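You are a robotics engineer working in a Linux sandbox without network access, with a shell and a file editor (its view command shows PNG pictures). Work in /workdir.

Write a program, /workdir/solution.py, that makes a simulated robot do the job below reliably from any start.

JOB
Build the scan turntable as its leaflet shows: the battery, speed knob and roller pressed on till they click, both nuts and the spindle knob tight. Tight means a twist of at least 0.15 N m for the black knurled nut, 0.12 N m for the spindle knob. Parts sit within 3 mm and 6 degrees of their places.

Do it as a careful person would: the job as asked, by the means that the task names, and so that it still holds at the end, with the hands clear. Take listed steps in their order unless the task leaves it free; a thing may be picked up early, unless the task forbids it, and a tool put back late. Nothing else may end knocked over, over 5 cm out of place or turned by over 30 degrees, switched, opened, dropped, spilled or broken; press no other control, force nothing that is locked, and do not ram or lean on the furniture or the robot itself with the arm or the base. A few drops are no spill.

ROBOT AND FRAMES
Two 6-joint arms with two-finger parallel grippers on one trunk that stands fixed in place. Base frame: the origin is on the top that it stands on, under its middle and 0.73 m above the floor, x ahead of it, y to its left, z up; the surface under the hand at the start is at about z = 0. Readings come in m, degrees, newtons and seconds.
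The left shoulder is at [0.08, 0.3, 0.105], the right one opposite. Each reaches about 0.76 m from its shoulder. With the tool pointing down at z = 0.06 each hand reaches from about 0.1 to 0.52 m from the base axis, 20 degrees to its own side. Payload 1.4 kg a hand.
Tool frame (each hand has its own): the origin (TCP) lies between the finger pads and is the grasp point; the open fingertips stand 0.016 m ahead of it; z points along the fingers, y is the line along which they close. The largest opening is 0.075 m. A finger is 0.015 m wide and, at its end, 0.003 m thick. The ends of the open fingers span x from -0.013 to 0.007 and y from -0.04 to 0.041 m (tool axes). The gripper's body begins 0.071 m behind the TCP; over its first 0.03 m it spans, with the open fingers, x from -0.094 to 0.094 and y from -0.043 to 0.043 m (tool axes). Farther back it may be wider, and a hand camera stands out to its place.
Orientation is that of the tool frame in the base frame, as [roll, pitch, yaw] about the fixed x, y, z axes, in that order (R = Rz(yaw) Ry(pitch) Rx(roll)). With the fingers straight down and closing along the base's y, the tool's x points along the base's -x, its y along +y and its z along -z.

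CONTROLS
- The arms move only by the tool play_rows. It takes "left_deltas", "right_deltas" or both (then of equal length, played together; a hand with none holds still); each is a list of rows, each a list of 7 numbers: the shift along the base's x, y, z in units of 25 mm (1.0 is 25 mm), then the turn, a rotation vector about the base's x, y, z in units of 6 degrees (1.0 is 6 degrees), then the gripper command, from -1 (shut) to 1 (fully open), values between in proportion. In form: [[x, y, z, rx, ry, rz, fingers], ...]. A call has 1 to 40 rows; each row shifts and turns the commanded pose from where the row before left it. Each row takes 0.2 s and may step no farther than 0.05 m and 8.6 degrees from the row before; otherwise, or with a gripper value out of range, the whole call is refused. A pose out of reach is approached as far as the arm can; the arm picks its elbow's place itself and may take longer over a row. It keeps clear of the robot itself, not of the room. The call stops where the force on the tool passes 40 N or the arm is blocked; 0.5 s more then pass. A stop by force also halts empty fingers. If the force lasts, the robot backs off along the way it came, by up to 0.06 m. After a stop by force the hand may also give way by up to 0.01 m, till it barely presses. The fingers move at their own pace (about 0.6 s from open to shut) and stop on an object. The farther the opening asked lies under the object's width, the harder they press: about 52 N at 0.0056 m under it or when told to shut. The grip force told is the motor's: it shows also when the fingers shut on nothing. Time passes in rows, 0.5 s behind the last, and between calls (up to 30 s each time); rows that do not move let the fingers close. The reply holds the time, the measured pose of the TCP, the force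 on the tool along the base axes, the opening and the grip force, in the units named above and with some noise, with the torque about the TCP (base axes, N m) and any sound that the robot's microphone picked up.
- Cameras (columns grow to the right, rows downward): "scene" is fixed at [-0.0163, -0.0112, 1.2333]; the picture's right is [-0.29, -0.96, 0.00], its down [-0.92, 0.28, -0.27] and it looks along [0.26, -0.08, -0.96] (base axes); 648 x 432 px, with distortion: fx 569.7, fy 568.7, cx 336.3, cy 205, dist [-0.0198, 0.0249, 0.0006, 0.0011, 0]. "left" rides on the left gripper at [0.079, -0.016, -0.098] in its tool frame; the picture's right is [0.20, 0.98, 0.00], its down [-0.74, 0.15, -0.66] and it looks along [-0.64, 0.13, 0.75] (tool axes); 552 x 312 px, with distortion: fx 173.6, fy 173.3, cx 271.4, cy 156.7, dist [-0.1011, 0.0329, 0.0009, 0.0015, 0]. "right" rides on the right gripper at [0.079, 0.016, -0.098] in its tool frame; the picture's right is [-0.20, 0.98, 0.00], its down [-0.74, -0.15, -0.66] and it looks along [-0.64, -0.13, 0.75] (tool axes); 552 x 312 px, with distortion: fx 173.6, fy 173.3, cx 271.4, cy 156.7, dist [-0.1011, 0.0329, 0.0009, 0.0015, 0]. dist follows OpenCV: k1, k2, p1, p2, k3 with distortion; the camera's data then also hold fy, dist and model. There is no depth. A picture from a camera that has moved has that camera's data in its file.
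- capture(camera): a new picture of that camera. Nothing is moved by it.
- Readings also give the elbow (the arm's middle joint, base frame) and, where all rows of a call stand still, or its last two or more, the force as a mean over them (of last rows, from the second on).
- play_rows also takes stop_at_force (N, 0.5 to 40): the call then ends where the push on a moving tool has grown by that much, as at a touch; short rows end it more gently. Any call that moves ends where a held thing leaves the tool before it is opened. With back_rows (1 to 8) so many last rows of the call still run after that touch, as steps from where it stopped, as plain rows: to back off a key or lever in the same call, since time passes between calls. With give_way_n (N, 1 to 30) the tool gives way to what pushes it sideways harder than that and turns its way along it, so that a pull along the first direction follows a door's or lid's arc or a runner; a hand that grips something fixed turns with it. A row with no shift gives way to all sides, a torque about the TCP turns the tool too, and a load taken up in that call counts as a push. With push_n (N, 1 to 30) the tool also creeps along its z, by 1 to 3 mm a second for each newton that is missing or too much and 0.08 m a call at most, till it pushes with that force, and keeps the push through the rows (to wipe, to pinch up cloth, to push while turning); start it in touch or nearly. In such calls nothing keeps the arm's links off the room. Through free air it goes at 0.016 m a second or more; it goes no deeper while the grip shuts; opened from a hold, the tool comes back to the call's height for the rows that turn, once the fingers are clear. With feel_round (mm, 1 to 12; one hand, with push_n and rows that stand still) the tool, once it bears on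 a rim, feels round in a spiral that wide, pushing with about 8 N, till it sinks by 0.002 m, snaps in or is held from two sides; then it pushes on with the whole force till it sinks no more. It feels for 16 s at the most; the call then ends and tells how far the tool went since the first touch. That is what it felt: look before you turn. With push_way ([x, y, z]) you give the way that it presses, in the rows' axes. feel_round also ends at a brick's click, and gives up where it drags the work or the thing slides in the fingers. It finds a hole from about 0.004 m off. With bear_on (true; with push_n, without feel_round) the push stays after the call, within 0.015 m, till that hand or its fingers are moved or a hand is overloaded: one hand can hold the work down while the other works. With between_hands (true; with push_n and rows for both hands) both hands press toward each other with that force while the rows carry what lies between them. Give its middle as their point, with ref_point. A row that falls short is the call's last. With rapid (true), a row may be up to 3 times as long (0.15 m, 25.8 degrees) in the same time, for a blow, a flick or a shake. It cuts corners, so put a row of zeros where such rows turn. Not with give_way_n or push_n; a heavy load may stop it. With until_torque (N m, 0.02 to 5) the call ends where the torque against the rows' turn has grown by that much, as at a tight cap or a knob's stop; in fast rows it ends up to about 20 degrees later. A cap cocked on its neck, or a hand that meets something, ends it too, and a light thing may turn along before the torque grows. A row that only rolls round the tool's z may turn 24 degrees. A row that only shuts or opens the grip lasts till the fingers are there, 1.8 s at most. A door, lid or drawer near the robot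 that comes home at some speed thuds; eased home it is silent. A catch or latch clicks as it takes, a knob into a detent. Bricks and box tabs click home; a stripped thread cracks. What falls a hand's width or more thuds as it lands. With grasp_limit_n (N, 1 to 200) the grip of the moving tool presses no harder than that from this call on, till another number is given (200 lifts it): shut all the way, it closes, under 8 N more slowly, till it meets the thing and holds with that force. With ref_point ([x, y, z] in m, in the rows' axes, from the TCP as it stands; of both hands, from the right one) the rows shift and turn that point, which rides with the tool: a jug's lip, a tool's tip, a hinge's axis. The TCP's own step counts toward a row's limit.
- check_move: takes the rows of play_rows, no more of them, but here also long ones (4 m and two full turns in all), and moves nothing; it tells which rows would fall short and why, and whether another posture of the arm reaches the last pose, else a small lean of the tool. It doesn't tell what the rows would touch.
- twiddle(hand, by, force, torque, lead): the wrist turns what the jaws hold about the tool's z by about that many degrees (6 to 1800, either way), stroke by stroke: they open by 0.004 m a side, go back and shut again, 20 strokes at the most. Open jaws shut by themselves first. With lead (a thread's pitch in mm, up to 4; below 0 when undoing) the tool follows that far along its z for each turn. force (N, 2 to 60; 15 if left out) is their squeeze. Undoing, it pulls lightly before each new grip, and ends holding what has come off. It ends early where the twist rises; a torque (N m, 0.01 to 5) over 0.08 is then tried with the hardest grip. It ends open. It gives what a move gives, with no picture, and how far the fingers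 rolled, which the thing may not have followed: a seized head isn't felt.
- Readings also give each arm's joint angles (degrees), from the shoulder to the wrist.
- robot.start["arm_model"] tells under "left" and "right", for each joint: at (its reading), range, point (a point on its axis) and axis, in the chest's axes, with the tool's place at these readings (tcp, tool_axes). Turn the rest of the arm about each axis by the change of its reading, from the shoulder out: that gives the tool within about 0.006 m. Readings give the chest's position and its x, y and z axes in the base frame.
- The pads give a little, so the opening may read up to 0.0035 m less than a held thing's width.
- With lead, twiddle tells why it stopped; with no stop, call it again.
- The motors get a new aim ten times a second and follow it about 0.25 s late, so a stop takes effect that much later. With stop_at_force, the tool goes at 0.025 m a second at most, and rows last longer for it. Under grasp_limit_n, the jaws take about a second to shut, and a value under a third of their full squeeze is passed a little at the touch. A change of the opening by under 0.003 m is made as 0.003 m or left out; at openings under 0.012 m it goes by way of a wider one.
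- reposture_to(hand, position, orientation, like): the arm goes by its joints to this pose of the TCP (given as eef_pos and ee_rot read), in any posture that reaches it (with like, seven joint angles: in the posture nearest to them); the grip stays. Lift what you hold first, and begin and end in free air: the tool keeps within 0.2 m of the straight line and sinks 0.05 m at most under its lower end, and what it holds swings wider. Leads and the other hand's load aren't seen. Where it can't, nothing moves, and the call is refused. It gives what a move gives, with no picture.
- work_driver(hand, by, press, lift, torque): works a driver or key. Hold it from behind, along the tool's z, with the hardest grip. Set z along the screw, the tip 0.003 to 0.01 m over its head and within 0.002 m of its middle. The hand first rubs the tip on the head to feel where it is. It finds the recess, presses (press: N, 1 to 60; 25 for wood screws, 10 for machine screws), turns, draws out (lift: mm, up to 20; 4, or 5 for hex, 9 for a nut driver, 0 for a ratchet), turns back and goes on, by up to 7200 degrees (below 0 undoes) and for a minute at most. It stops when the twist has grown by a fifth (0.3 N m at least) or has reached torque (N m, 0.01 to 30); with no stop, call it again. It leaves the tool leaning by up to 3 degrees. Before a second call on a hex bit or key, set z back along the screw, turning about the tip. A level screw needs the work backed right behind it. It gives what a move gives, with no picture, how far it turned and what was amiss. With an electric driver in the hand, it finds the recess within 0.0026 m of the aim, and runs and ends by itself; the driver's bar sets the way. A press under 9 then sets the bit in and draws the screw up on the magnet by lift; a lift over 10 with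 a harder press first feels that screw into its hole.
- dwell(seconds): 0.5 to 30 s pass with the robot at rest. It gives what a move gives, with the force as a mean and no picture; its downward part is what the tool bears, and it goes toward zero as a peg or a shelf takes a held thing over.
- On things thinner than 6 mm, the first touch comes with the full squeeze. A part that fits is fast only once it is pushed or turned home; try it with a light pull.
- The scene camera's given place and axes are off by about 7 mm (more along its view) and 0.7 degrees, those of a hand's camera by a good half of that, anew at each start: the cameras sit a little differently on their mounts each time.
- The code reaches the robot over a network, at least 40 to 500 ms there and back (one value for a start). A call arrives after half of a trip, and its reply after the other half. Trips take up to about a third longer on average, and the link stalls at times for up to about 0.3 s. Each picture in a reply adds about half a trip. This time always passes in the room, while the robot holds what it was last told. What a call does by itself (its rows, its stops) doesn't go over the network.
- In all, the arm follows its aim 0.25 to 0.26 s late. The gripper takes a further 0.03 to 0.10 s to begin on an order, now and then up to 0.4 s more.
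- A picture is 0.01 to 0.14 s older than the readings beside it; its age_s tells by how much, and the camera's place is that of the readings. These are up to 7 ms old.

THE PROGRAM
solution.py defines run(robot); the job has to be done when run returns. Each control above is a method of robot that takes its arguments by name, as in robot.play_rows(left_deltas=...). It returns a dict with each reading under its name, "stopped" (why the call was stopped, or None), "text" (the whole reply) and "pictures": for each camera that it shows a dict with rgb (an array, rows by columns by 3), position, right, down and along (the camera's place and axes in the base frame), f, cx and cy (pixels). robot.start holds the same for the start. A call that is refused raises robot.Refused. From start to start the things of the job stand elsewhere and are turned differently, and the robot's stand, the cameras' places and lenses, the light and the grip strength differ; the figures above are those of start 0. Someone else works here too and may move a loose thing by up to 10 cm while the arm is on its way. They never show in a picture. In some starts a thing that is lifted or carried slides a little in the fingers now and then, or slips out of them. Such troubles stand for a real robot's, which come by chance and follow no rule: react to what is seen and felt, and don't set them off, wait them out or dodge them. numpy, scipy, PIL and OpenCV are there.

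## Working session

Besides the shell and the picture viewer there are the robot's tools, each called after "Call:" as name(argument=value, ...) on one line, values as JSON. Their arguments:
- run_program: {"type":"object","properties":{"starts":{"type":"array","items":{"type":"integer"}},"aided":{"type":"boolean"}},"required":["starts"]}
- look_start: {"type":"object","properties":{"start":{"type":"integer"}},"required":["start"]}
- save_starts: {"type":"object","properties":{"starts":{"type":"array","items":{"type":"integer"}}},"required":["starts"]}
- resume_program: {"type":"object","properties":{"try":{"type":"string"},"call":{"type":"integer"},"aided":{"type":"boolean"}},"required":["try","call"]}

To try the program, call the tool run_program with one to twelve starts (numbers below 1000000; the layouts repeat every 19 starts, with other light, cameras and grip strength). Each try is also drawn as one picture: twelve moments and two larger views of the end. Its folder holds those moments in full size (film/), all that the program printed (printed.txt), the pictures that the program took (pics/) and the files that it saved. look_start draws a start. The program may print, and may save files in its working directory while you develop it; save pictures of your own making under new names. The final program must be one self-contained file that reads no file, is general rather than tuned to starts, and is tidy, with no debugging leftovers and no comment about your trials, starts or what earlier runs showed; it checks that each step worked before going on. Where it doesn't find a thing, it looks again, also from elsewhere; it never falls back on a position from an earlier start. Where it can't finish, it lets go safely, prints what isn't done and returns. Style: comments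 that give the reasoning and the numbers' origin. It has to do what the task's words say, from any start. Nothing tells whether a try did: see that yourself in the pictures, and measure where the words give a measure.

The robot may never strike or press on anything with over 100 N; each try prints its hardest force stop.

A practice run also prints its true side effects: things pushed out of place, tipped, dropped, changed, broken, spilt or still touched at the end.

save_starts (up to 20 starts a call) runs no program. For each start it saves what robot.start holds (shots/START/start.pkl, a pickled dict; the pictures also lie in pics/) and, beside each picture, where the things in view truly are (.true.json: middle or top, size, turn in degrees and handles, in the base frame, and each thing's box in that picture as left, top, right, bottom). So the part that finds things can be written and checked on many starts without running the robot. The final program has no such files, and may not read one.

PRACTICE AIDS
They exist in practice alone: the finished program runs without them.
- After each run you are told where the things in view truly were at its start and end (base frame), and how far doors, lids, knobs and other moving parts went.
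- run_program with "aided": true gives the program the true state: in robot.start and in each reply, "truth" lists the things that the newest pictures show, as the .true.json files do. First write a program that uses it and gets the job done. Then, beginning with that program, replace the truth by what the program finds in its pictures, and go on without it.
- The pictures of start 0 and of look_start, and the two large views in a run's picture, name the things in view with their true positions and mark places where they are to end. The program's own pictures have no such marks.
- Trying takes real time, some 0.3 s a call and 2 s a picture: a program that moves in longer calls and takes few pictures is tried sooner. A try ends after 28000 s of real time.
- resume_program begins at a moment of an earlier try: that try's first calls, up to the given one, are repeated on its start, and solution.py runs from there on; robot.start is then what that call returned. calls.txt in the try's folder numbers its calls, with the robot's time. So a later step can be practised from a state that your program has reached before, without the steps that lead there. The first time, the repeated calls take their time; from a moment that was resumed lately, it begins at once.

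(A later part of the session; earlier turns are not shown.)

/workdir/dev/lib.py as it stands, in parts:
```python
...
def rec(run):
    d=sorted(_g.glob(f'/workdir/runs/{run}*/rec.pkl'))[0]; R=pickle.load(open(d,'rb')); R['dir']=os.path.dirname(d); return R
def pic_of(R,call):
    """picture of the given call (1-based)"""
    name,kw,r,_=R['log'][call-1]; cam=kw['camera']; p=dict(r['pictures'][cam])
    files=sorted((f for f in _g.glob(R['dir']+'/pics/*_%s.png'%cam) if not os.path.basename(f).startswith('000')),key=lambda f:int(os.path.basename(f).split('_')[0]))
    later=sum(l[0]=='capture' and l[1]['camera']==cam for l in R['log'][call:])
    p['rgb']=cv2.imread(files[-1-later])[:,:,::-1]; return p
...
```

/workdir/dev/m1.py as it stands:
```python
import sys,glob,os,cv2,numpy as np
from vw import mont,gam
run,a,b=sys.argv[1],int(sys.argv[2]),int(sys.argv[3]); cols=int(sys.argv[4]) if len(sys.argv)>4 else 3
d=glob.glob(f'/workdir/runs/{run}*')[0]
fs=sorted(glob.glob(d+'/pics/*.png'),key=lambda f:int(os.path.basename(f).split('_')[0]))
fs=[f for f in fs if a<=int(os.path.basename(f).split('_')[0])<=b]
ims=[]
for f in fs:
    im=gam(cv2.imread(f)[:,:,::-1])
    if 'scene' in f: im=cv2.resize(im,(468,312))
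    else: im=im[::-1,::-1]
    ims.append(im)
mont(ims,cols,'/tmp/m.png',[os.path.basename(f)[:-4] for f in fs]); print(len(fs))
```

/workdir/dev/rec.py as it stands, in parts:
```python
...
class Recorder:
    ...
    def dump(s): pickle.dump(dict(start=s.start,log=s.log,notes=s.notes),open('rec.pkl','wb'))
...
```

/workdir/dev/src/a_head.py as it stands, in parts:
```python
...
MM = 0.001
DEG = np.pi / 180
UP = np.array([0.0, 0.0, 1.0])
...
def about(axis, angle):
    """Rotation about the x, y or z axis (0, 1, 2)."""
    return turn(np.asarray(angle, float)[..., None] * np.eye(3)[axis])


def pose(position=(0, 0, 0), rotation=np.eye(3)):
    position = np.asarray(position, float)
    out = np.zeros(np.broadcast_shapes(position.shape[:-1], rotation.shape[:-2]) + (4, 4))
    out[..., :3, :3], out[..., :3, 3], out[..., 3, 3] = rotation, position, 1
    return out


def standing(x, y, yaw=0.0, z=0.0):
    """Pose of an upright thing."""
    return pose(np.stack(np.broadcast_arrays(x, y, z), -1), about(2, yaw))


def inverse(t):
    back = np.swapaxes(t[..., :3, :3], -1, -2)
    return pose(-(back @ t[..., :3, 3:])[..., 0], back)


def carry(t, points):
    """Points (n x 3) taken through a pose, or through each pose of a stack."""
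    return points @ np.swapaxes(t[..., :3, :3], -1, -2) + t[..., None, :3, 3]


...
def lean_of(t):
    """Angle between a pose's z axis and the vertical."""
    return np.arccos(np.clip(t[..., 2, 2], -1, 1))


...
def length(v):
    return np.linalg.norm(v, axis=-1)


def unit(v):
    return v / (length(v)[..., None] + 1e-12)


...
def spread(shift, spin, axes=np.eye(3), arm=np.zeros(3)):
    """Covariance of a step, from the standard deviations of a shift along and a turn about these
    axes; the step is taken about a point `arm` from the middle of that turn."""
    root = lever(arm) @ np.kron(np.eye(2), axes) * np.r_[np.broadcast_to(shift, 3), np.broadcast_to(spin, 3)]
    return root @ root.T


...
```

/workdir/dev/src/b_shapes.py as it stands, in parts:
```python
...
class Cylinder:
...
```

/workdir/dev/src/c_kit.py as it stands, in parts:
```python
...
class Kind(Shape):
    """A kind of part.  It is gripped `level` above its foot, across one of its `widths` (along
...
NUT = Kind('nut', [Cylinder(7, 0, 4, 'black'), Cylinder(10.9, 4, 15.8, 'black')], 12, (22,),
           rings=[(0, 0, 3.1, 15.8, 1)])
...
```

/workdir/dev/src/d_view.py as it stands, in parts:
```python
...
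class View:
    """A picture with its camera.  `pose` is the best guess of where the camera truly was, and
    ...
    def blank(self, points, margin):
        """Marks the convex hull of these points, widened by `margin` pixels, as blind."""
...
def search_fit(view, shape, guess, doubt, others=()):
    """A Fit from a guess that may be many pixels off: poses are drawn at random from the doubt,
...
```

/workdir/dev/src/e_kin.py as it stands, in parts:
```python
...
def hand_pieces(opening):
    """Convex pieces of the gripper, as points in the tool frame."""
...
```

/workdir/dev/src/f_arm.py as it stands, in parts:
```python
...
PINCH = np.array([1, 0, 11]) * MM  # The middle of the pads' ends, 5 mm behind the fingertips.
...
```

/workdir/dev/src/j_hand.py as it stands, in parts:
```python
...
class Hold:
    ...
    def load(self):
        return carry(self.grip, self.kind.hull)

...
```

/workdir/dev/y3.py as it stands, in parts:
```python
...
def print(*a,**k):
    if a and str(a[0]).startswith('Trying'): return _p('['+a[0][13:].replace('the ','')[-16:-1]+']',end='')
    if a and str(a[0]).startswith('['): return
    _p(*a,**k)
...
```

View /tmp/z.png

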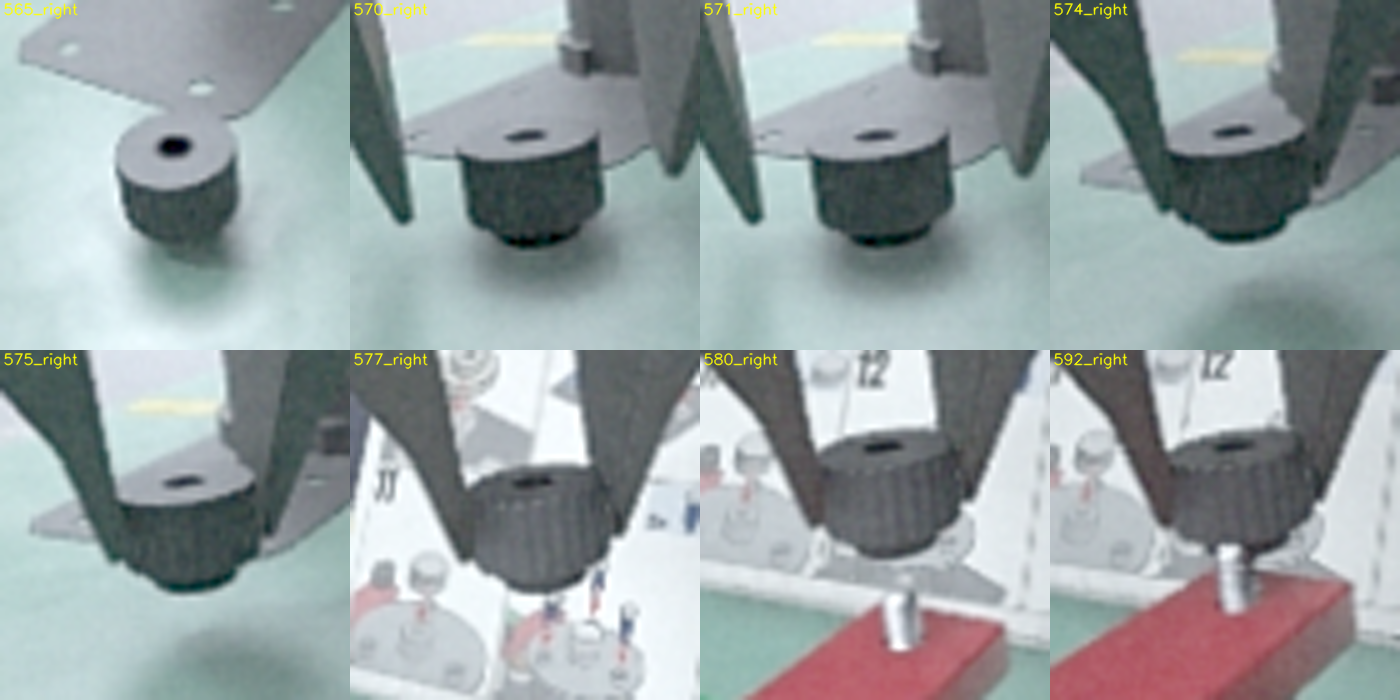

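```bash
cd /workdir/dev; ls -d ../runs/*/rec.pkl | wc -l; ls -d ../runs/*/rec.pkl | tail -40 | xargs -n1 dirname | xargs -n1 basename | tr '\n' ' '; cat rec.py; cat t100.py; cat src/b_shapes.py | sed -n 1,174p; nproc
```

```text
197
047_start405 047_start406 047_start407 047_start408 048_start409 048_start410 048_start411 048_start412 048_start413 048_start414 048_start415 048_start416 048_start417 048_start418 048_start419 048_start420 049_start14 049_start356 049_start400 049_start404 049_start411 049_start416 049_start47 049_start48 049_start49 049_start57 049_start65 049_start68 050_start14 050_start400 050_start404 050_start411 050_start416 050_start47 050_start48 050_start49 050_start57 050_start68 053_start422 054_start422 

# ===== DEV ONLY =====
import pickle, time, traceback, base64, zlib
np.set_printoptions(precision=2,suppress=True,linewidth=200)
class Recorder:
    def __init__(s,robot): s._r=robot; s.start=robot.start; s.Refused=robot.Refused; s.log=[]; s.truth=robot.start.get('truth'); s.notes=[]; s.t=0
    def __getattr__(s,name):
        f=getattr(s._r,name)
        def call(**kw):
            t0=time.time()
            try: r=f(**kw)
            except s.Refused as e: s.log.append((name,kw,('refused',str(e)),0)); raise
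            q=dict(r); q['pictures']={k:{a:b for a,b in v.items() if a!='rgb'} for k,v in (r.get('pictures') or {}).items()}
            s.log.append((name,kw,q,time.time()-t0)); s.truth=r.get('truth') or s.truth; s.t=r.get('time_s',s.t)
            return r
        return call
    def dump(s): pickle.dump(dict(start=s.start,log=s.log,notes=s.notes),open('rec.pkl','wb'))
REC=None
def _plain(v):
    if isinstance(v,Shape): return getattr(v,'name','base')
    if isinstance(v,(list,tuple)): return [_plain(x) for x in v]
    return v.copy() if isinstance(v,np.ndarray) else v
def note(tag,**kw): REC.notes.append(dict(tag=tag,call=len(REC.log),**{k:_plain(v) for k,v in kw.items()}))
def say(*a): print('[%d %.0f]'%(len(REC.log),REC.t),*a)
_run=run
def run(robot):
    global REC
    REC=Recorder(robot); t0=time.time()
    try: _run(REC)
    except Exception: print(' | '.join(l.strip() for l in traceback.format_exc().splitlines() if l.strip('~^ '))[-420:])
    finally: REC.dump(); print('wall %.0f calls %d sim %.0f'%(time.time()-t0,len(REC.log),REC.t))
import io
def _named(): return {id(v):k for k,v in globals().items() if isinstance(v,type) and v.__module__==Recorder.__module__ or isinstance(v,Shape) or type(v).__name__=='Step'}
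def checkpoint(obj):
    names=_named()
    class P(pickle.Pickler):
        def persistent_id(s,o): return 'REC' if o is REC else names.get(id(o))
    f=io.BytesIO(); P(f,4).dump(obj); open('ck_%d.pkl'%(len(REC.log)+BASECALL),'wb').write(f.getvalue())
def restore():
    class U(pickle.Unpickler):
        def persistent_load(s,k): return globals()[k]
    return U(io.BytesIO(zlib.decompress(base64.b64decode(STATE)))).load()
"""compact story of notes between two calls"""
import sys
from lib import *
R=rec(sys.argv[1]); a,b=int(sys.argv[2]),int(sys.argv[3]); skip=sys.argv[4:]
f=lambda v:np.round(np.asarray(v)*1e3,1).tolist()
lean=lambda T:round(float(np.degrees(np.arccos(np.clip(T[2,2],-1,1)))))
for n in R['notes']:
    if not a<=n['call']<=b or n['tag'] in skip: continue
    t=n['tag']; c=n['call']
    if t=='move': print(c,'MOVE',n['kind'],n['arm'],round(n['cost'],2),f(n['pose'][:3,3]),'lean',lean(n['pose']),'toolz',n['grip'][:3,2].round(2),None if n['target'] is None else f(n['target'][:3,3]))
    elif t=='inspect': print(c,t,'%.2f %.2f'%(n['match'],n['m1']),n['count'],f(n['off']))
    elif t=='peck': print(c,t,f(n['spot']),f(n['at']),'h',f(n['h']),'up',f(n['up']),'F',n['F'])
    elif t in('sink','rock','press'): print(c,t,f(n['at']),'h',f(n['h']),'up',f(n['up']),'F',n['F'],n.get('snap',''))
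    elif t=='setback': print(c,'SETBACK',n['text'])
    elif t=='ident': print(c,t,n['was'],'->',n['kind'],'%.2f %.2f'%(n['score'],n['match']),f(n['pose'][:3,3]))
    elif t in('ident2','low'): print(c,t,n['kind'],'%.2f'%n['match'],f(n['pose'][:3,3]),f(n['guess'][:3,3]),lean(n['pose']))
    elif t=='held': print(c,t,'%.2f %.2f'%(n['m0'],n['match']),f(n['pose'][:3,3]-n['guess'][:3,3]),f(n['slid'][:3,3]-n['guess'][:3,3]),'w',f(n['w']))
    elif t=='found': print(c,t,n['kind'],'%.2f %.2f'%(n['gain'],n['quality']),f(n['pose'][:3,3]),lean(n['pose']))
    elif t=='base': print(c,t,'%.2f'%n['match'],n['count'],f(n['pose'][:3,3]))
    elif t=='square': print(c,t,round(np.degrees(n['off']),1))
    elif t=='peer': print(c,t,f(n['lead']))
    elif t=='stroke': print(c,t,n['stop'] and n['stop'][:60],'T',n['T'],round(np.degrees(n['reached'])),f(n['at']),f(n['w']))
    elif t=='land': print(c,t,f(n['miss']),round(np.degrees(n['bend'])))


# ---------------------------------------------------------------------------
# Shapes.  A thing's frame has its origin in the middle of its foot, z up.
# Solids are given in mm.  An edge's sign tells which side of it is brighter
# (+1 outside, -1 inside, 0 either).
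# ---------------------------------------------------------------------------

def circle_edge(x, y, radius, z, sign, pitch):
    angle = np.linspace(0, 2 * np.pi, max(8, 4 * round(np.pi / 2 * radius / pitch)), endpoint=False)
    c, s, zero = np.cos(angle), np.sin(angle), 0 * angle
    return np.c_[x + radius * c, y + radius * s, zero + z, -s, c, zero, zero + sign]


def line_edge(start, end, sign, pitch):
    """Rows of point, direction and sign along a straight edge."""
    start, run = np.array(start), np.subtract(end, start)
    count = max(1, round(length(run) / pitch))
    share = (np.arange(count)[:, None] + 0.5) / count
    return np.c_[start + share * run, np.tile(np.r_[unit(run), sign], (count, 1))]


def slab_span(start, run, low, high):
    """Where along rays they enter and leave the space between two parallel planes."""
    a, b = (low - start) / run, (high - start) / run
    return np.minimum(a, b), np.maximum(a, b)


SKIN = 0.4 * MM  # Solids are shrunk by this for sight lines, so that they don't hide their own edges.


class Cylinder:
    def __init__(self, radius, low, high, colour, at=(0, 0), sign=0):
        self.radius, self.low, self.high = radius * MM, low * MM, high * MM
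        self.at, self.colour, self.sign = np.array(at) * MM, colour, sign

    def hides(self, points, run):
        enter, leave = slab_span(points[:, 2], run[:, 2], self.low + SKIN, self.high - SKIN)
        enter, leave = np.maximum(enter, 0), np.minimum(leave, 1)
        off, flat = points[:, :2] - self.at, run[:, :2]
        nearest = np.clip(-(off * flat).sum(1) / (flat * flat).sum(1), enter, leave)
        return (enter < leave) & (length(off + nearest[:, None] * flat) < self.radius - SKIN)

    def edges(self, eye, pitch):
        out = [circle_edge(*self.at, self.radius, self.high, self.sign, pitch),
               circle_edge(*self.at, self.radius, self.low, 0, pitch)]
        way = eye[:2] - self.at
        half = np.arccos(min(1, self.radius / length(way)))
        for angle in np.arctan2(way[1], way[0]) + np.array([-half, half]):
            foot = self.at + self.radius * np.array([np.cos(angle), np.sin(angle)])
            out.append(line_edge([*foot, self.low], [*foot, self.high], 0, pitch))
        return out

    def surface(self, pitch):
        levels = np.linspace(self.low, self.high, 2 + int((self.high - self.low) / (3 * pitch)))
        return np.vstack([circle_edge(*self.at, self.radius, z, 0, pitch)[:, :3] for z in levels])


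class Box:
    def __init__(self, size, low, high, colour, sign=0):
        self.low_corner, self.high_corner = np.r_[-np.array(size) / 2, low] * MM, np.r_[np.array(size) / 2, high] * MM
        self.colour, self.sign = colour, sign

    def hides(self, points, run):
        enter, leave = slab_span(points, run, self.low_corner + SKIN, self.high_corner - SKIN)
        return np.maximum(enter.max(1), 0) < np.minimum(leave.min(1), 1)

    def edges(self, eye, pitch):
        """With a sign, only the outline is given: between its own faces the contrast is poor."""
        (x0, y0, z0), (x1, y1, z1) = self.low_corner, self.high_corner
        corners = np.array([[x0, y0], [x1, y0], [x1, y1], [x0, y1]])
        out = []
        for a, b in zip(corners, np.roll(corners, -1, 0)):
            facing = (eye[:2] - a) @ [b[1] - a[1], a[0] - b[0]] > 0
            if facing:
                out.append(line_edge([*a, z0], [*b, z0], self.sign, pitch))
            if not (facing and self.sign):
                out.append(line_edge([*a, z1], [*b, z1], self.sign, pitch))
            out.append(line_edge([*a, z0], [*a, z1], 0, pitch))
        return out

    def surface(self, pitch):
        axes = [np.linspace(a, b, 2 + int((b - a) / (2 * pitch))) for a, b in zip(self.low_corner, self.high_corner)]
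        grid = np.stack(np.meshgrid(*axes, indexing='ij'), -1)
        return np.vstack([side.reshape(-1, 3) for side in (grid[0], grid[-1], grid[:, 0], grid[:, -1])])


class Ball:
    def __init__(self, radius, z, colour):
        self.radius, self.middle, self.colour = radius * MM, z * MM * UP, colour

    def hides(self, points, run):
        off = points - self.middle
        nearest = np.clip(-(off * run).sum(1) / (run * run).sum(1), 0, 1)
        return length(off + nearest[:, None] * run) < self.radius - SKIN

    def edges(self, eye, pitch):
        way = unit(eye - self.middle)
        across = unit(np.cross(UP + 1e-6, way))
        axes = np.array([across, np.cross(way, across), way])
        rim = circle_edge(0, 0, self.radius, 0, 0, pitch)
        return [np.c_[rim[:, :3] @ axes + self.middle, rim[:, 3:6] @ axes, rim[:, 6]]]

    def surface(self, pitch):
        angles = np.arange(pitch / 2, np.pi * self.radius, pitch) / self.radius
        return np.vstack([circle_edge(0, 0, self.radius * np.sin(a), self.radius * np.cos(a), 0, pitch)[:, :3]
                          for a in angles]) + self.middle


class Shape:
    """Solids, and the edges of holes and rims on their tops: rings (x, y, radius, z, sign) and
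    frames (x, y, length, width, z, sign).  `patches` are flat solids that only lend their colour."""

    def __init__(self, solids, rings=(), frames=(), patches=(), pitch=1.5):
        self.solids, self.pitch = solids, pitch * MM
        holes = [Cylinder(radius, z, z, 'hole', (x, y)) for x, y, radius, z, sign in rings if sign > 0]
        self.patches = [(patch.surface(4 * MM), patch.colour) for patch in [*patches, *holes]]
        self.marks = [circle_edge(*np.multiply(ring[:4], MM), ring[4], self.pitch) for ring in rings]
        for x, y, a, b, z, sign in frames:
            corners = (np.array([[-a, -b, 0], [a, -b, 0], [a, b, 0], [-a, b, 0]]) / 2 + [x, y, z]) * MM
            self.marks += [line_edge(p, q, sign, self.pitch) for p, q in zip(corners, np.roll(corners, -1, 0))]
        self.pieces = [solid.surface(4 * MM) for solid in solids]  # Points on each solid's sides.
        self.hull = np.vstack(self.pieces)
        self.height = self.hull[:, 2].max()
        self.radius = length(self.hull[:, :2]).max()
        self.middle = UP * self.height / 2

    def hides(self, points, eye):
        run = eye - points
        run = np.where(np.abs(run) < 1e-9, 1e-9, run)
        return np.any([solid.hides(points, run) for solid in self.solids], 0)

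    def edges(self, eye):
        """The edge points that can be seen from `eye`.  A side that mirrors its surroundings shows none."""
        plain = [solid for solid in self.solids if solid.colour != 'mirror']
        rows = np.vstack(self.marks + [edge for solid in plain for edge in solid.edges(eye, self.pitch)])
        return rows[~self.hides(rows[:, :3], eye)]


class Thing:
    """A shape that stands somewhere."""

    def __init__(self, shape, place):
        self.shape, self.pose = shape, place

    @property
    def pieces(self):
        return [carry(self.pose, piece) for piece in self.shape.pieces]

    def hides(self, points, eye):
        back = inverse(self.pose)
        return self.shape.hides(carry(back, points), carry(back, eye[None])[0])

    def edges(self, eye):
        rows = self.shape.edges(carry(inverse(self.pose), eye[None])[0])
        return np.c_[carry(self.pose, rows[:, :3]), rows[:, 3:6] @ self.pose[:3, :3].T, rows[:, 6]]


class Assembly:
    """Several things that are seen as one shape."""

    def __init__(self, things):
        self.things = list(things)

    @property
    def pieces(self):
        return [piece for thing in self.things for piece in thing.pieces]

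    def hides(self, points, eye):
        return np.any([thing.hides(points, eye) for thing in self.things], 0)

    def edges(self, eye):
        rows = np.vstack([thing.edges(eye) for thing in self.things])
        return rows[~self.hides(rows[:, :3], eye)]
2
```

```bash
cd /workdir/dev; cat src/f_arm.py; grep -l "n\['cam'\]" *.py | tail -3; cat sv.py | head -30
```

```text
# ---------------------------------------------------------------------------
# Driving an arm.
# ---------------------------------------------------------------------------

WIDEST = 0.075
PINCH = np.array([1, 0, 11]) * MM  # The middle of the pads' ends, 5 mm behind the fingertips.
# Friction keeps each joint this far behind its command (measured by reversing small steps).
SLACK = np.radians([0.25, 0.6, 0.5, 0.55, 0.43, 0.38])
# N m per radian that a joint is held off its command (from the readings while pressing on the base).
STIFFNESS = np.array([80, 80, 80, 10, 10, 10])
# Leaning outward and back, with the fingers 0.22 m up, an arm is out of the other's way, and hides
# little of the table even from a scene camera far to its side.
PARKED = np.radians([-115, 20, 55, 80, 90, 0])
LINK_RADIUS = 0.04
ROW_UNITS = np.repeat([25 * MM, 6 * DEG], 3)
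ROW_GRAIN = np.repeat([0.1 * MM, 0.01 * DEG], 3)  # The robot rounds each row so; unheeded, that adds up to centimetres.
# With the elbow bent less than this, the hand strays centimetres from its readings unless the elbow moves slowly.
STRAIGHT = 42 * DEG
OUT_OF_REACH = 'out of reach'


class Arm:
    """Joint angles are those that the motors read.  `motors` turns them into the poses in which the
    robot reads and is commanded, `link` into true poses, as calibration has found them."""

    def __init__(self, robot, side):
        self.robot, self.side = robot, side
        self.link = self.motors = Linkage(robot.start['arm_model'][side], np.array(robot.start['chest position']))
        self.sounds = ''         # All that has been heard since this was last emptied.
        self.read(robot.start)
        self.mount = self.told_mount = inverse(self.tool) @ View(robot.start['pictures'][side]).told
        self.take_stand()
        self.bias = np.zeros(6)  # What it takes beyond the slack to bring the joints to their goal.
        self.span = WIDEST       # The opening that is asked for.

    def take_stand(self):
        """At first and after each stop, the robot's command is where the arm stands."""
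        self.command = self.motors.forward(self.joints)  # The rows only ever shift it.
        self.aim = self.joints   # The same as motor angles.
        self.goal = self.joints  # What the joints should read by now.
        self.lag = np.zeros(6)   # The way in which each joint last moved.

    def read(self, reply):
        value = lambda name: np.array(reply[f'{self.side}_{name}'], float)
        self.joints = np.radians(value('joint angles'))[JOINTS]
        self.sharpen(pose(value('eef_pos'), Rotation.from_euler('xyz', value('ee_rot'), degrees=True).as_matrix()))
        self.torque, self.opening = value('ft_torque'), float(value('opening'))
        self.force = value('wrist_force')  # DEV
        self.sounds += str(reply.get('heard') or '')

    def sharpen(self, told):
        """The joint angles are rounded more coarsely than the tool's pose."""
        finer = self.motors.inverse(told)
        if np.all(np.abs(finer - self.joints) < 10 * DEG):
            self.joints = finer

    @property
    def tool(self):
        return self.link.forward(self.joints)

    @property
    def sent(self):
        """Where the tool was last sent."""
        return self.link.forward(self.goal)

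    @property
    def held_up(self):
        """How far the tool stands above where it was sent: a measure of how hard it presses."""
        return self.tool[2, 3] - self.sent[2, 3]

    @property
    def parked(self):
        return length(self.goal - PARKED) < 5 * DEG

    def pieces(self, with_hand):
        """Convex pieces that cover the arm, with the plate that it stands on."""
        tool, points, _ = self.link.frames(self.joints)
        foot, ball = points[0] * [1, 1, 0], Ball(1.4 * LINK_RADIUS / MM, 0, 'dark').surface(0.02)
        ends = [*points[1:5 if with_hand else 4]]
        links = [np.vstack([a + ball, b + ball]) for a, b in zip(ends, ends[1:])]
        hand = [carry(tool, piece) for piece in hand_pieces(self.opening)]
        return [foot + block((-40, 40), (-104, 104), (0, 4))] + links + hand * with_hand

    def reaches(self, joints, margin=3 * DEG):
        return self.link.room(joints) > margin

    def bend(self, joints):
        """The elbow's angle, as it reads or as the true pose of the tool needs it, whichever is less."""
        return np.minimum(joints, np.nan_to_num(self.motors.inverse(self.link.forward(joints))))[..., 2]

    def course(self, aims, pace):
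        """Motor angles for the rows that lead through these aims, `pace` times as long as they may be.
        A fast move ends softly, or the arm would swing in the next picture."""
        course = [self.aim]
        for aim in aims:
            ends = self.motors.forward(np.linspace(course[-1], aim, 9))
            steps = 8 * gap(ends[1:], ends[:-1])
            count = max(length(steps[:, :3]).max() / 0.046, length(steps[:, 3:]).max() / (8.2 * DEG),
                        np.abs(aim - course[-1]).max() / (9 * DEG)) / pace
            course += list(np.linspace(course[-1], aim, max(1, int(np.ceil(count))) + 1)[1:])
        counts = 1 + np.abs(np.diff(np.minimum(self.bend(np.array(course)), STRAIGHT))) // (1.5 * DEG)
        course[1:] = [aim for a, b, count in zip(course, course[1:], counts)
                      for aim in np.linspace(a, b, int(count) + 1)[1:]]
        while np.abs(course[-1] - course[-2])[:4].max() > 2 * DEG:
            course.insert(-1, (course[-2] + course[-1]) / 2)
        return np.array(course[1:])

    def rows(self, course, span):
        """A row for each of these motor angles, and the command after them."""
        rows, command = [], self.command
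        for tool in self.motors.forward(course):
            step = np.round(gap(tool, command) / ROW_GRAIN) * ROW_GRAIN
            command = nudged(command, step)
            rows.append([*map(float, step / ROW_UNITS), 2 * span / WIDEST - 1])
        return rows, command

    def admits(self, joints, span, margin=10 * MM):
        """Asks the robot whether it would let the hand come down into this posture, and this far to
        each side on the way, or finds that too near its body.  The other arm must be parked."""
        sides = margin * np.array([[1, 0, 0], [0, 1, 0], [-1, 0, 0], [0, -1, 0]])
        stages = [self.lifted(joints, height) for height in (0.12, 0.08, 0.05, 0)]
        near = self.link.inverse(shifted(self.link.forward(np.array(stages))[:, None], sides)).reshape(-1, 6)
        course = np.vstack([np.linspace(self.aim, stages[0], 18)[1:],
                            near[self.reaches(near) & (near[:, 2] > 20 * DEG)]])
        return 'fall short' not in self.robot.check_move(**{f'{self.side}_deltas': self.rows(course, span)[0]})['text']

    def drive(self, aims, pace, **options):
        """Gives why the robot stopped short of the last of these motor angles, or None."""
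        rows, command = self.rows(self.course(aims, pace), self.span)
        for first in range(0, len(rows), 40):
            reply = self.robot.play_rows(**{f'{self.side}_deltas': rows[first:first + 40]}, **options)
            self.read(reply)
            if reply['stopped'] or OUT_OF_REACH in reply['text']:
                self.take_stand()
                return reply['stopped'] or OUT_OF_REACH
        self.command, self.aim = command, aims[-1]
        return None

    def attempt(self, path, pace=0.3, **options):
        """Moves through these joint angles, commanding each joint ahead by its slack.  Gives why
        the robot stopped short, or None."""
        path, aims = np.atleast_2d(path), []
        if not np.all(self.reaches(path, -3 * DEG)):
            raise Setback(f'the {self.side} arm cannot reach there')
        for goal in path:
            self.lag = np.where(np.abs(goal - self.goal) > 0.06 * DEG, np.sign(goal - self.goal), self.lag)
            self.goal = goal
            aims.append(np.clip(goal + self.bias + SLACK * self.lag, self.motors.low + 0.3 * DEG,
                                self.motors.high - 0.3 * DEG))
        return self.drive(aims, pace, **options)

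    def venture(self, path, pace):
        """The same, but tells whether the robot let the arm through.  It may halt it near its own body,
        where only the way back is sure to be free."""
        way = np.vstack([self.goal, path])
        stop = self.attempt(path, pace)
        if stop == OUT_OF_REACH:
            self.attempt(way[np.argmin(from_line(self.joints[None], way[:-1], way[1:]))::-1], pace)
        elif stop:
            raise Setback(stop)
        return not stop

    def follow(self, path, pace=0.3):
        if not self.venture(path, pace):
            raise Setback(OUT_OF_REACH)

    def slide(self, *tools, step=8 * MM, pace=0.3):
        """Moves the tool in straight lines through these poses, by at most `step` a row.  At the end
        of the arm's reach, the way is cut short where it would stretch the elbow."""
        way = [self.sent]
        for tool in tools:
            run = gap(tool, way[-1])
            count = 1 + int(max(length(run[:3]), 0.1 * length(run[3:])) / step)
            way += list(nudged(way[-1], np.linspace(0, 1, count + 1)[1:, None] * run))
        path = self.link.inverse(np.array(way[1:]))
        self.follow(np.vstack([path[:-1][path[:-1, 2] > 15 * DEG], path[-1]]), pace)

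    def rise(self, height):
        """Goes straight up (or down) from where the tool stands, as far as the arm can."""
        path = self.link.inverse(raised(self.tool, np.linspace(0, height, 2 + int(abs(height) / (8 * MM)))))
        path = path[np.logical_and.accumulate(self.reaches(path, 0) & (path[:, 2] > 15 * DEG))]
        stop = len(path) and self.attempt(path)
        if stop and stop != OUT_OF_REACH:
            raise Setback(stop)

    def pressing(self, joints, point, force):
        """The goals with which these postures press straight down on a point that the tool bears on.  A
        goal straight below it would also push sideways, as the wrist is so much softer than the arm."""
        goals = joints - force * self.link.jacobian(joints, point[None])[..., 2, :] / STIFFNESS
        return np.clip(goals, self.link.low + 2 * DEG, self.link.high - 2 * DEG)

    def push(self, point, force):
        self.follow([self.pressing(self.joints, point, force)] * 3, 0.2)

    def softness(self, point):
        """How far below a point that the tool sticks on the command must lie, for each newton."""
        rates = self.link.jacobian(self.joints, point[None])[:3]
        return 1 / np.linalg.inv(rates / STIFFNESS @ rates.T)[2, 2]

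    def relax(self):
        """Takes the pressure off what the tool bears on."""
        self.goal, self.lag = self.joints, np.zeros(6)
        self.follow(self.goal)

    def set_fingers(self, span):
        self.span = float(np.clip(span, 0, WIDEST))
        self.follow(self.goal)

    def learn(self):
        """In free air, takes what the joints lack of their goal into the bias.  Each move scatters by
        0.2 degrees in every joint, so misses of that size count only half; friction explains 1.6 at most."""
        miss = self.goal - self.joints
        self.bias = np.clip(self.bias + miss - 0.5 * np.clip(miss, -0.4 * DEG, 0.4 * DEG), -1.6 * DEG, 1.6 * DEG)

    def dip(self, tool, drop):
        """Lowers the tool into a pose from `drop` above it.  Friction makes small corrections jump; but after
        a little swing to the side every joint comes the same way each time, so that the miss repeats."""
        over = raised(tool, max(drop, self.sent[2, 3] - tool[2, 3]))
        side = 2 * MM * self.link.frames(self.joints)[2][1]
        self.slide(raised(self.sent, over[2, 3] - self.sent[2, 3]), shifted(over, side), over, tool, step=6 * MM)

    def land(self, tool, drift):
        """Dips the open fingers till they are in this pose, allowing for the `drift` so far.  Gives the new drift."""
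        for _ in range(4):
            self.dip(shifted(tool, -drift), 10 * MM)
            miss = (self.tool - tool)[:3] @ np.r_[PINCH, 1]
            drift = np.clip(drift + 0.7 * miss, -10 * MM, 10 * MM)
            note('land', miss=miss, drift=drift, bend=self.bend(self.joints))  # DEV
            if length(miss[:2]) < 1.5 * MM and abs(miss[2]) < 2 * MM:
                break
        return drift

    def look(self):
        """A picture from the hand, with the fingers masked."""
        for _ in range(3):  # A picture is older than its readings, so the arm must have come to rest.
            before, view = self.tool, View(self.robot.capture(camera=self.side)['pictures'][self.side])
            self.sharpen(view.told @ inverse(self.told_mount))
            if length(gap(self.tool, before)[:3]) < 2 * MM:
                break
        view.arm, view.joints, view.pose = self, self.joints, self.tool @ self.mount
        for piece in hand_pieces(self.opening):
            view.blank(carry(self.tool, piece), 3)
        return view

    def clearances(self, terrain, joints, opening, load=np.zeros((0, 3))):
        """For each of a stack of postures, the room around each of the balls that fill the hand
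        (its tips first) and the arm's links, and around the points of a load."""
        tool, points, _ = self.link.frames(joints)
        hand = np.vstack([finger_balls(opening), body_balls(self.mount[:3, 3]), np.c_[load, np.zeros(len(load))]])
        middles = carry(tool, hand[:, :3])
        # The robot halts a hand 30 to 70 mm from the middle of its own upper arm, so room there counts half.
        apart = np.minimum(from_line(middles, points[..., 1, :], points[..., 2, :]),
                           from_line(middles, points[..., 1, :], points[..., 0, :] * [1, 1, 0]))
        own = (apart - hand[:, 3] - 0.025) / 2
        shares = [(1, 0.7)] + [(2, share) for share in np.linspace(0, 1, 6)] + [(3, 1)]
        links = np.stack([points[..., i, :] * (1 - s) + points[..., i + 1, :] * s for i, s in shares], -2)
        return np.concatenate([np.minimum(terrain.distance(middles) - hand[:, 3], own),
                               terrain.distance(links) - LINK_RADIUS], -1)

    def lifted(self, joints, height, radius=0.0):
        """The posture with the TCP above at this height, and at least this far from the shoulder's axis.  Where
        the arm is too short for that the tool leans outward; where the wrist would bend too far it moves outward."""
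        tool = self.link.forward(joints)
        away = (tool[:3, 3] - self.link.points[0]) * [1, 1, 0]
        if tool[2, 3] >= height and length(away) >= radius:
            return joints
        leans, shifts = (axis.reshape(-1, 1)
                         for axis in np.meshgrid(np.arange(0, 76, 3) * DEG, np.arange(0, 0.1, 0.015)))
        tops = [*tool[:2, 3], max(height, tool[2, 3])] + (shifts + max(0.0, radius - length(away))) * unit(away)
        options = self.link.inverse(pose(tops, turn(-leans * self.link.frames(joints)[2][1]) @ tool[:3, :3]))
        options = options[np.argsort((leans / (12 * DEG) + shifts / 0.015)[:, 0])]
        options = options[self.reaches(options, 2 * DEG)]
        options = options[self.bend(options) > STRAIGHT - 4 * DEG] if len(options) else options
        return options[0] if len(options) else joints

    def arch(self, goal, height, radius, plumb):
        """A way to a goal: up to this height and out to this radius from the shoulder's axis, across, and down
        likewise.  It goes straight up no higher than `plumb`."""
        sides = []
        for end in self.goal, goal:
            levels = np.arange(height, self.link.forward(end)[2, 3] + 0.005, -0.03)[::-1]
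            side = [end] + [self.lifted(end, z, radius * (z > plumb)) for z in levels]
            sides.append(side + [self.lifted(side[-1], 0, radius)])
        return np.array(sides[0] + sides[1][::-1])

    def lack(self, terrain, way, load):
        """How much a way lacks of 18 mm of room all round.  Near its ends it may be as tight as they are."""
        fine = np.vstack([np.linspace(a, b, 2 + int(np.abs(b - a).max() / (1.5 * DEG))) for a, b in zip(way, way[1:])])
        clear = self.clearances(terrain, fine, self.span or self.opening, load)
        points = self.link.forward(fine)[:, :3, 3]
        needed = np.min([clear[i] - 2 * MM + 0.2 * length(points - points[i])[:, None] for i in (0, -1)], 0)
        return (np.minimum(needed, 18 * MM) - clear).max()

    def route(self, terrain, goal, load, floor, plumb):
        """Joint angles of a clear way to a goal, at `floor` at least and as low as will do, and the room it lacks."""
        best, heights = None, np.r_[floor, np.arange(max(floor, 0.03) + 0.02, 0.28, 0.03)]
        # A hand that swings within 14 cm of the shoulder's axis may meet the arm; a retry gets another radius.
        radii = RANDOM.uniform(0.15, 0.19), 0.13 if np.isfinite(plumb) else 0.0
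        for height, radius in itertools.product(heights, radii):
            way = self.arch(goal, height, radius, plumb)
            lack = self.lack(terrain, way, load)
            if best is None or lack < best[1] - MM:
                best = way[1:], lack
            if lack <= 2 * MM:
                break
        return best

    def vantages(self, terrain, target, distances, margin, slants=(20,)):
        """Clear postures in which the camera sees a point from these distances, `slants` degrees off
        the tool's z (at 39 the fingers are in the way).  Gives them and the cameras' poses."""
        grid = np.meshgrid(np.arange(0, 360, 15), np.arange(-20, 61, 10), (-20, 0, 20), slants, distances)
        yaw, tilt, bank, slant, distance = (axis.ravel() for axis in grid)
        rotation = about(2, yaw * DEG) @ about(1, -tilt * DEG) @ about(0, bank * DEG) @ TOOL_DOWN
        sight = distance[:, None] * np.c_[-np.sin(slant * DEG), 0 * slant, np.cos(slant * DEG)] + self.mount[:3, 3]
        joints = self.link.inverse(pose(target - (rotation @ sight[..., None])[..., 0], rotation))
        joints = joints[self.reaches(joints, 6 * DEG)]
        if len(joints):
            joints = joints[(self.clearances(terrain, joints, WIDEST).min(1) > margin)
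                            & (self.bend(joints) > STRAIGHT + 5 * DEG)]
        return joints, self.link.forward(joints) @ self.mount if len(joints) else np.zeros((0, 4, 4))
t92.py
t93.py
t96.py
"""sv.py RUN call call ... : the pictures of these calls with their fits drawn in -> v/a.png"""
from lib import *
KIND={k.name:k for k in (s.kind for s in STEPS)}; KIND['base']=BASE
def tile(R,c,half=62,sc=3,draw=True):
    v=View(pic_of(R,c)); N=[n for n in R['notes'] if n['call']==c and 'cam' in n and 'pose' in n]; items=[]
    if not N: return cv2.resize(gam(v.rgb.astype(np.uint8))[::-1,::-1],(2*half*sc,half*sc))
    v.pose=N[0]['cam']
    for p in hand_pieces(N[0]['w']): v.blank(carry(N[0]['tool'],p),1)
    for n in N:
        if n['tag']!='base': items.insert(0,(KIND[n['kind']],n['pose']))
        else: items.append((Assembly(Thing(KIND[k],p) for k,p in n['fitted']),n['pose']))
    im=overlay(v,items,sc,None,flip=False) if draw else cv2.resize(gam(v.rgb.astype(np.uint8)),None,fx=sc,fy=sc,interpolation=cv2.INTER_CUBIC)
    u=(v.project(items[0][1][None,:3,3]+UP*.008)[0]*sc).astype(int); h=half*sc
    im=cv2.copyMakeBorder(im,h,h,h,h,0); return im[max(u[1],0):u[1]+2*h,max(u[0],0):u[0]+2*h][::-1,::-1]
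if __name__=='__main__':
    R=rec(sys.argv[1]); C=sys.argv[2:]
    mont([tile(R,abs(int(c)),draw=int(c)>0) for c in C],4,labels=C)
```

```bash
cd /workdir/dev; cat > t120.py <<'E'
from lib import *
import glob
FLIP=pose(NUT.height*UP,about(1,np.pi))
def both(v,P):
    doubt=spread(np.array([2,2,1.0])*MM,np.array([1,1,0.01])*DEG)
    up=search_fit(v,NUT,P,doubt); dn=search_fit(v,NUT,P@FLIP,doubt)
    return up,dn
def elev(v,P): return np.degrees(np.arcsin(unit(v.eye-P[:3,3])[2]))
S=[]
for d in sorted(glob.glob('/workdir/runs/04[3-8]*/rec.pkl')):
    R=pickle.load(open(d,'rb')); R['dir']=os.path.dirname(d)
    for n in R['notes']:
        if n['tag'] in('low','ident') and n['kind']=='nut' and lean_of(n['pose'])<6*DEG and n['match']>0.4:
            if n['tag']=='ident' and length((n['tool'][:3,3]-n['pose'][:3,3])[:2])>0.015: continue
            try: v=View(pic_of(R,n['call']))
            except Exception as e: continue
            v.pose=n['cam']
            for p in hand_pieces(n['w']): v.blank(carry(n['tool'],p),3)
            S.append((0,n['tag'],os.path.basename(R['dir']),n['call'],v,n['pose']))
print(len(S))
for run,first in (('055_start439',553),('055_start438',644)):
    for f in sorted(glob.glob(f'/workdir/runs/{run}/pics/*_right.json')+glob.glob(f'/workdir/runs/{run}/pics/*_left.json'),key=lambda f:int(os.path.basename(f).split('_')[0])):
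        i=int(os.path.basename(f).split('_')[0])
        if i<first: continue
        p=json.load(open(f)); p['rgb']=cv2.imread(f[:-4]+'png')[:,:,::-1]; v=View(p)
        s=1 if 'right' in f else -1
        mount=pose([0.079,0.016*s,-0.098],np.array([[-0.2*s,0.98,0],[-0.74,-0.15*s,-0.66],[-0.64,-0.13*s,0.75]]).T)
        u,_,w=np.linalg.svd(mount[:3,:3]); mount[:3,:3]=u@w
        tool=v.pose@inverse(mount); tip=carry(tool,PINCH[None])[0]
        if tip[2]>0.06: continue
        S.append((1,'?',run,i,v,tool))
pickle.dump([(a,b,c,d,dict(vars(v)),P) for a,b,c,d,v,P in S],open('/tmp/nuts.pkl','wb'))
for a,b,c,d,v,P in S:
    if a: print(c,d,(carry(P,PINCH[None])[0]*1e3).round())
E
time python t120.py
```

```text
144
055_start439 560 [356. 160.  13.]
055_start439 563 [355. 159.  23.]
055_start439 863 [355. 162.  35.]
055_start439 881 [357. 163.  13.]
055_start439 884 [354. 161.  26.]
055_start439 1182 [355. 162.  34.]
055_start439 1202 [358. 163.  14.]
055_start439 1205 [358. 161.  26.]
055_start439 1491 [357. 165.  36.]
055_start439 1510 [358. 164.  13.]
055_start439 1513 [357. 163.  23.]
055_start439 1797 [357. 164.  34.]
055_start439 1814 [359. 172.  16.]
055_start439 1817 [358. 170.  31.]
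055_start439 2084 [355. 172.  34.]
055_start439 2104 [359. 173.  13.]
055_start439 2107 [358. 170.  22.]
055_start439 2395 [356. 173.  29.]
055_start439 2413 [361. 178.  15.]
055_start439 2416 [360. 178.  23.]
055_start439 2719 [360. 177.  28.]
055_start439 2738 [361. 173.  14.]
055_start439 2741 [360. 172.  26.]
055_start439 2743 [247.  -8.  40.]
055_start439 2758 [253.   4.  14.]
055_start439 2761 [253.   3.  24.]
055_start439 2991 [250.   4.  34.]
055_start439 3009 [250.   1.  12.]
055_start439 3012 [250.   0.  22.]
055_start439 3292 [247.   1.  31.]
055_start439 3310 [248.   2.  16.]
055_start439 3313 [248.   2.  28.]
055_start439 3565 [247.   1.  36.]
055_start439 3583 [246.   1.  13.]
055_start439 3586 [245.  -1.  23.]
055_start439 3856 [245.  -1.  32.]
055_start438 655 [ 541. -137.   12.]
055_start438 658 [ 540. -137.   25.]
055_start438 943 [ 540. -139.   29.]
055_start438 970 [ 537. -137.   14.]
055_start438 973 [ 537. -139.   22.]
055_start438 1295 [ 537. -139.   36.]
055_start438 1314 [ 542. -136.   14.]
055_start438 1317 [ 543. -137.   25.]
055_start438 1618 [ 542. -136.   31.]
055_start438 1639 [ 539. -135.   15.]
055_start438 1642 [ 540. -136.   28.]
055_start438 1893 [ 539. -136.   31.]
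055_start438 1918 [ 538. -136.   11.]
055_start438 1921 [ 540. -136.   24.]
055_start438 2220 [ 539. -136.   31.]
055_start438 2237 [ 538. -137.   13.]
055_start438 2239 [ 541. -137.   13.]
055_start438 2242 [ 538. -138.   18.]
055_start438 2532 [ 540. -138.   37.]
real	0m9.143s
user	0m6.993s
sys	0m1.481s
```

```bash
cd /workdir/dev; cat > t121.py <<'E'
from lib import *
FLIP=pose(NUT.height*UP,about(1,np.pi))
N2=Kind('nut', [Cylinder(7, 0, 4, 'black'), Cylinder(10.9, 4, 15.8, 'black')], 12, (22,), rings=[(0, 0, 3.1, 15.8, 1),(0,0,3.1,0,0)])
def both(v,P):
    doubt=spread(np.array([1.5,1.5,1.0])*MM,np.array([1,1,0.01])*DEG)
    return search_fit(v,N2,P,doubt),search_fit(v,N2,P@FLIP,doubt)
S=pickle.load(open('/tmp/nuts.pkl','rb')); out=[]
for a,b,c,d,st,P in S:
    v=View.__new__(View); v.__dict__.update(st)
    if a:
        tip=carry(P,PINCH[None])[0]
        if tip[2]>0.0165: continue
        for p in hand_pieces(0.04): v.blank(carry(P,p),3)
        P=search_fit(v,NUT,standing(*tip[:2],0),spread(np.array([3,3,3])*MM,np.array([1,1,0.01])*DEG)).pose
    up,dn=both(v,P)
    out.append((a,b,c,d,np.degrees(np.arcsin(unit(v.eye-P[:3,3])[2])),up.match,dn.match))
for tag in 'ident','low','?':
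    o=sorted([x for x in out if x[1]==tag],key=lambda x:x[6]-x[5])
    print(tag,len(o),np.round([x[6]-x[5] for x in o],2))
    for x in (o if tag=='?' else o[-6:]): print('  ',x[2],x[3],'elev %.0f up %.2f dn %.2f'%x[4:])
E
time python t121.py
```

```text
ident 72 [-0.56 -0.54 -0.54 -0.51 -0.4  -0.39 -0.38 -0.38 -0.38 -0.37 -0.37 -0.37 -0.37 -0.37 -0.37 -0.36 -0.36 -0.36 -0.36 -0.36 -0.36 -0.36 -0.35 -0.35 -0.35 -0.35 -0.35 -0.35 -0.35 -0.35 -0.35 -0.35 -0.35
 -0.35 -0.34 -0.34 -0.34 -0.34 -0.34 -0.33 -0.33 -0.33 -0.33 -0.33 -0.32 -0.32 -0.32 -0.32 -0.31 -0.31 -0.31 -0.31 -0.31 -0.31 -0.31 -0.31 -0.3  -0.3  -0.3  -0.29 -0.29 -0.29 -0.28 -0.28 -0.28 -0.28
 -0.28 -0.27 -0.27 -0.26 -0.26 -0.25]
   048_start412 493 elev 55 up 0.96 dn 0.68
   046_start316 511 elev 49 up 0.97 dn 0.69
   046_start303 608 elev 49 up 0.97 dn 0.70
   046_start301 241 elev 49 up 0.98 dn 0.72
   046_start318 542 elev 51 up 0.91 dn 0.65
   048_start413 480 elev 50 up 0.91 dn 0.67
low 72 [-0.48 -0.43 -0.39 -0.36 -0.35 -0.35 -0.34 -0.34 -0.34 -0.34 -0.33 -0.33 -0.33 -0.33 -0.32 -0.32 -0.32 -0.32 -0.32 -0.31 -0.31 -0.31 -0.31 -0.31 -0.3  -0.3  -0.3  -0.3  -0.3  -0.29 -0.29 -0.29 -0.28
 -0.28 -0.28 -0.28 -0.28 -0.28 -0.27 -0.27 -0.27 -0.26 -0.26 -0.26 -0.26 -0.26 -0.26 -0.26 -0.25 -0.25 -0.25 -0.25 -0.25 -0.25 -0.25 -0.25 -0.24 -0.24 -0.24 -0.24 -0.24 -0.23 -0.23 -0.23 -0.22 -0.22
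 -0.21 -0.21 -0.21 -0.21 -0.2  -0.19]
   047_start403 432 elev 41 up 0.77 dn 0.56
   048_start414 451 elev 41 up 0.95 dn 0.74
   048_start413 484 elev 34 up 0.78 dn 0.58
   046_start303 477 elev 46 up 0.92 dn 0.72
   047_start402 491 elev 46 up 0.83 dn 0.63
   047_start408 390 elev 45 up 0.88 dn 0.69
? 19 [-0.03 -0.01  0.    0.04  0.05  0.06  0.07  0.08  0.1   0.11  0.11  0.11  0.11  0.13  0.13  0.14  0.15  0.15  0.15]
   055_start439 2738 elev 46 up 0.80 dn 0.77
   055_start439 3583 elev 38 up 0.83 dn 0.82
   055_start439 2758 elev 45 up 0.84 dn 0.84
   055_start439 3009 elev 39 up 0.83 dn 0.87
   055_start439 3310 elev 44 up 0.81 dn 0.86
   055_start438 1314 elev 34 up 0.76 dn 0.82
   055_start438 655 elev 32 up 0.76 dn 0.83
   055_start439 2413 elev 27 up 0.72 dn 0.80
   055_start439 1814 elev 33 up 0.77 dn 0.87
   055_start439 560 elev 33 up 0.78 dn 0.89
   055_start438 2239 elev 27 up 0.72 dn 0.83
   055_start438 970 elev 21 up 0.74 dn 0.85
   055_start438 1639 elev 33 up 0.72 dn 0.83
   055_start438 1918 elev 31 up 0.72 dn 0.85
   055_start439 1202 elev 32 up 0.77 dn 0.90
   055_start439 2104 elev 27 up 0.73 dn 0.87
   055_start439 1510 elev 32 up 0.76 dn 0.91
   055_start438 2237 elev 27 up 0.73 dn 0.88
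   055_start439 881 elev 33 up 0.76 dn 0.91
real	0m22.721s
user	0m17.965s
sys	0m4.726s
```

```bash
cd /workdir/dev; ls -t y*.py | head -5; cat build.py; for f in $(ls -t y*.py | head -2); do echo "== $f"; cut -c1-220 $f | head -60; done; python m1.py 055_start437 100 230 5
```

```text
y10.py
y9.py
y1.py
y3.py
y2.py
"""build.py [extra files...] [ck file] [NAME=value] -> ../solution.py ; 'final' alone builds without the recorder and the DEV lines"""
import sys,glob,base64,zlib,re
src=''.join(open(f).read() for f in sorted(glob.glob('/workdir/dev/src/*.py')))
if sys.argv[1:]==['final']: src=''.join(l for l in src.splitlines(True) if not l.rstrip().endswith('# DEV'))
else:
    ck=[f for f in sys.argv[1:] if f.endswith('.pkl')]
    src+=''.join('\n\n'+open('/workdir/dev/'+f).read() for f in sys.argv[1:] if f.endswith('.py'))+open('/workdir/dev/rec.py').read()
    src+=''.join(a+'\n' for a in sys.argv[1:] if '=' in a)
    src+='STATE=%r\nBASECALL=%d\n'%((base64.b64encode(zlib.compress(open(ck[0],'rb').read())),int(re.findall(r'ck_(\d+)',ck[0])[0])) if ck else (None,0))
compile(src,'solution.py','exec'); open('/workdir/solution.py','w').write(src); print(len(src.splitlines()),'lines')
== y10.py
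def run(robot):
    # stuck beside the right shoulder with a post in hand: does the route get out, back in, and out again?
    def mk(side):
        arm=Arm.__new__(Arm); arm.robot,arm.side=robot,side
        arm.link=arm.motors=Linkage(robot.start['arm_model'][side],np.array(robot.start['chest position'])); arm.sounds=''; arm.read(robot.start)
        arm.mount=arm.told_mount=pose([0.079,0.016,-0.098]); arm.take_stand(); arm.bias=np.zeros(6); arm.span=0; return arm
    j=Job.__new__(Job); j.robot=robot; j.arms=[mk('left'),mk('right')]; j.arms[0].goal=PARKED; arm=j.arms[1]; j.table=Table(j.arms); j.table.base=standing(.407,-.045,-np.pi/2); j.slipped=False
    j.table.loose=[Sighting(PEG,standing(.265,-.075)),Sighting(PEG,standing(.466,-.394))]
    P=arm.tool; j.hold=Hold(arm,Sighting(POST,standing(0.131,-0.352,0,0.056))); j.hold.origin=standing(0.131,-0.352)
    low=arm.link.inverse(raised(P,-0.04)); far=arm.link.inverse(standing(.33,-.15,0,.16)@pose(0*UP,TOOL_DOWN))
    def go(goal):
        try: j.cross(arm,goal); say('ok',arm.tool[:3,3]*1000)
        except Setback as e: say('STOP',e,arm.tool[:3,3]*1000)
    global OVER_PARTS
    go(low)
    for OVER_PARTS in 0.085,0.1,0.12,0.15:
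        go(far); go(low)
    OVER_PARTS=0.085
    arm.rise(0.08); say('risen',arm.tool[:3,3]*1000)
    j.hold.returns=3; j.recover(); say('parked',arm.parked)
== y9.py
STEPS[:]=[s for s in STEPS if s.kind in (DRUM,POST,PLATTER,PEG)]
_best9=Insertion.best_spot
def _spot9(self):
    self.n=getattr(self,'n',0)+1; a=RANDOM.uniform(0,2*np.pi)
    return _best9(self)+(self.step.kind is PEG and self.n<=2 and not getattr(self.hold,'tested',0))*RANDOM.uniform(1.8,4)*MM*np.array([np.cos(a),np.sin(a)])
Insertion.best_spot=_spot9
_irun9=Insertion.run
def _r9(self,tries):
    try: return _irun9(self,tries)
    finally: self.hold.tested=1
Insertion.run=_r9
_sum9=summary
def summary(step,N,calls,c):
    return _sum9(step,N,calls,c)+''.join(' w%.0f'%np.degrees(n['swing']) for n in N if n['tag']=='swing')
25
```

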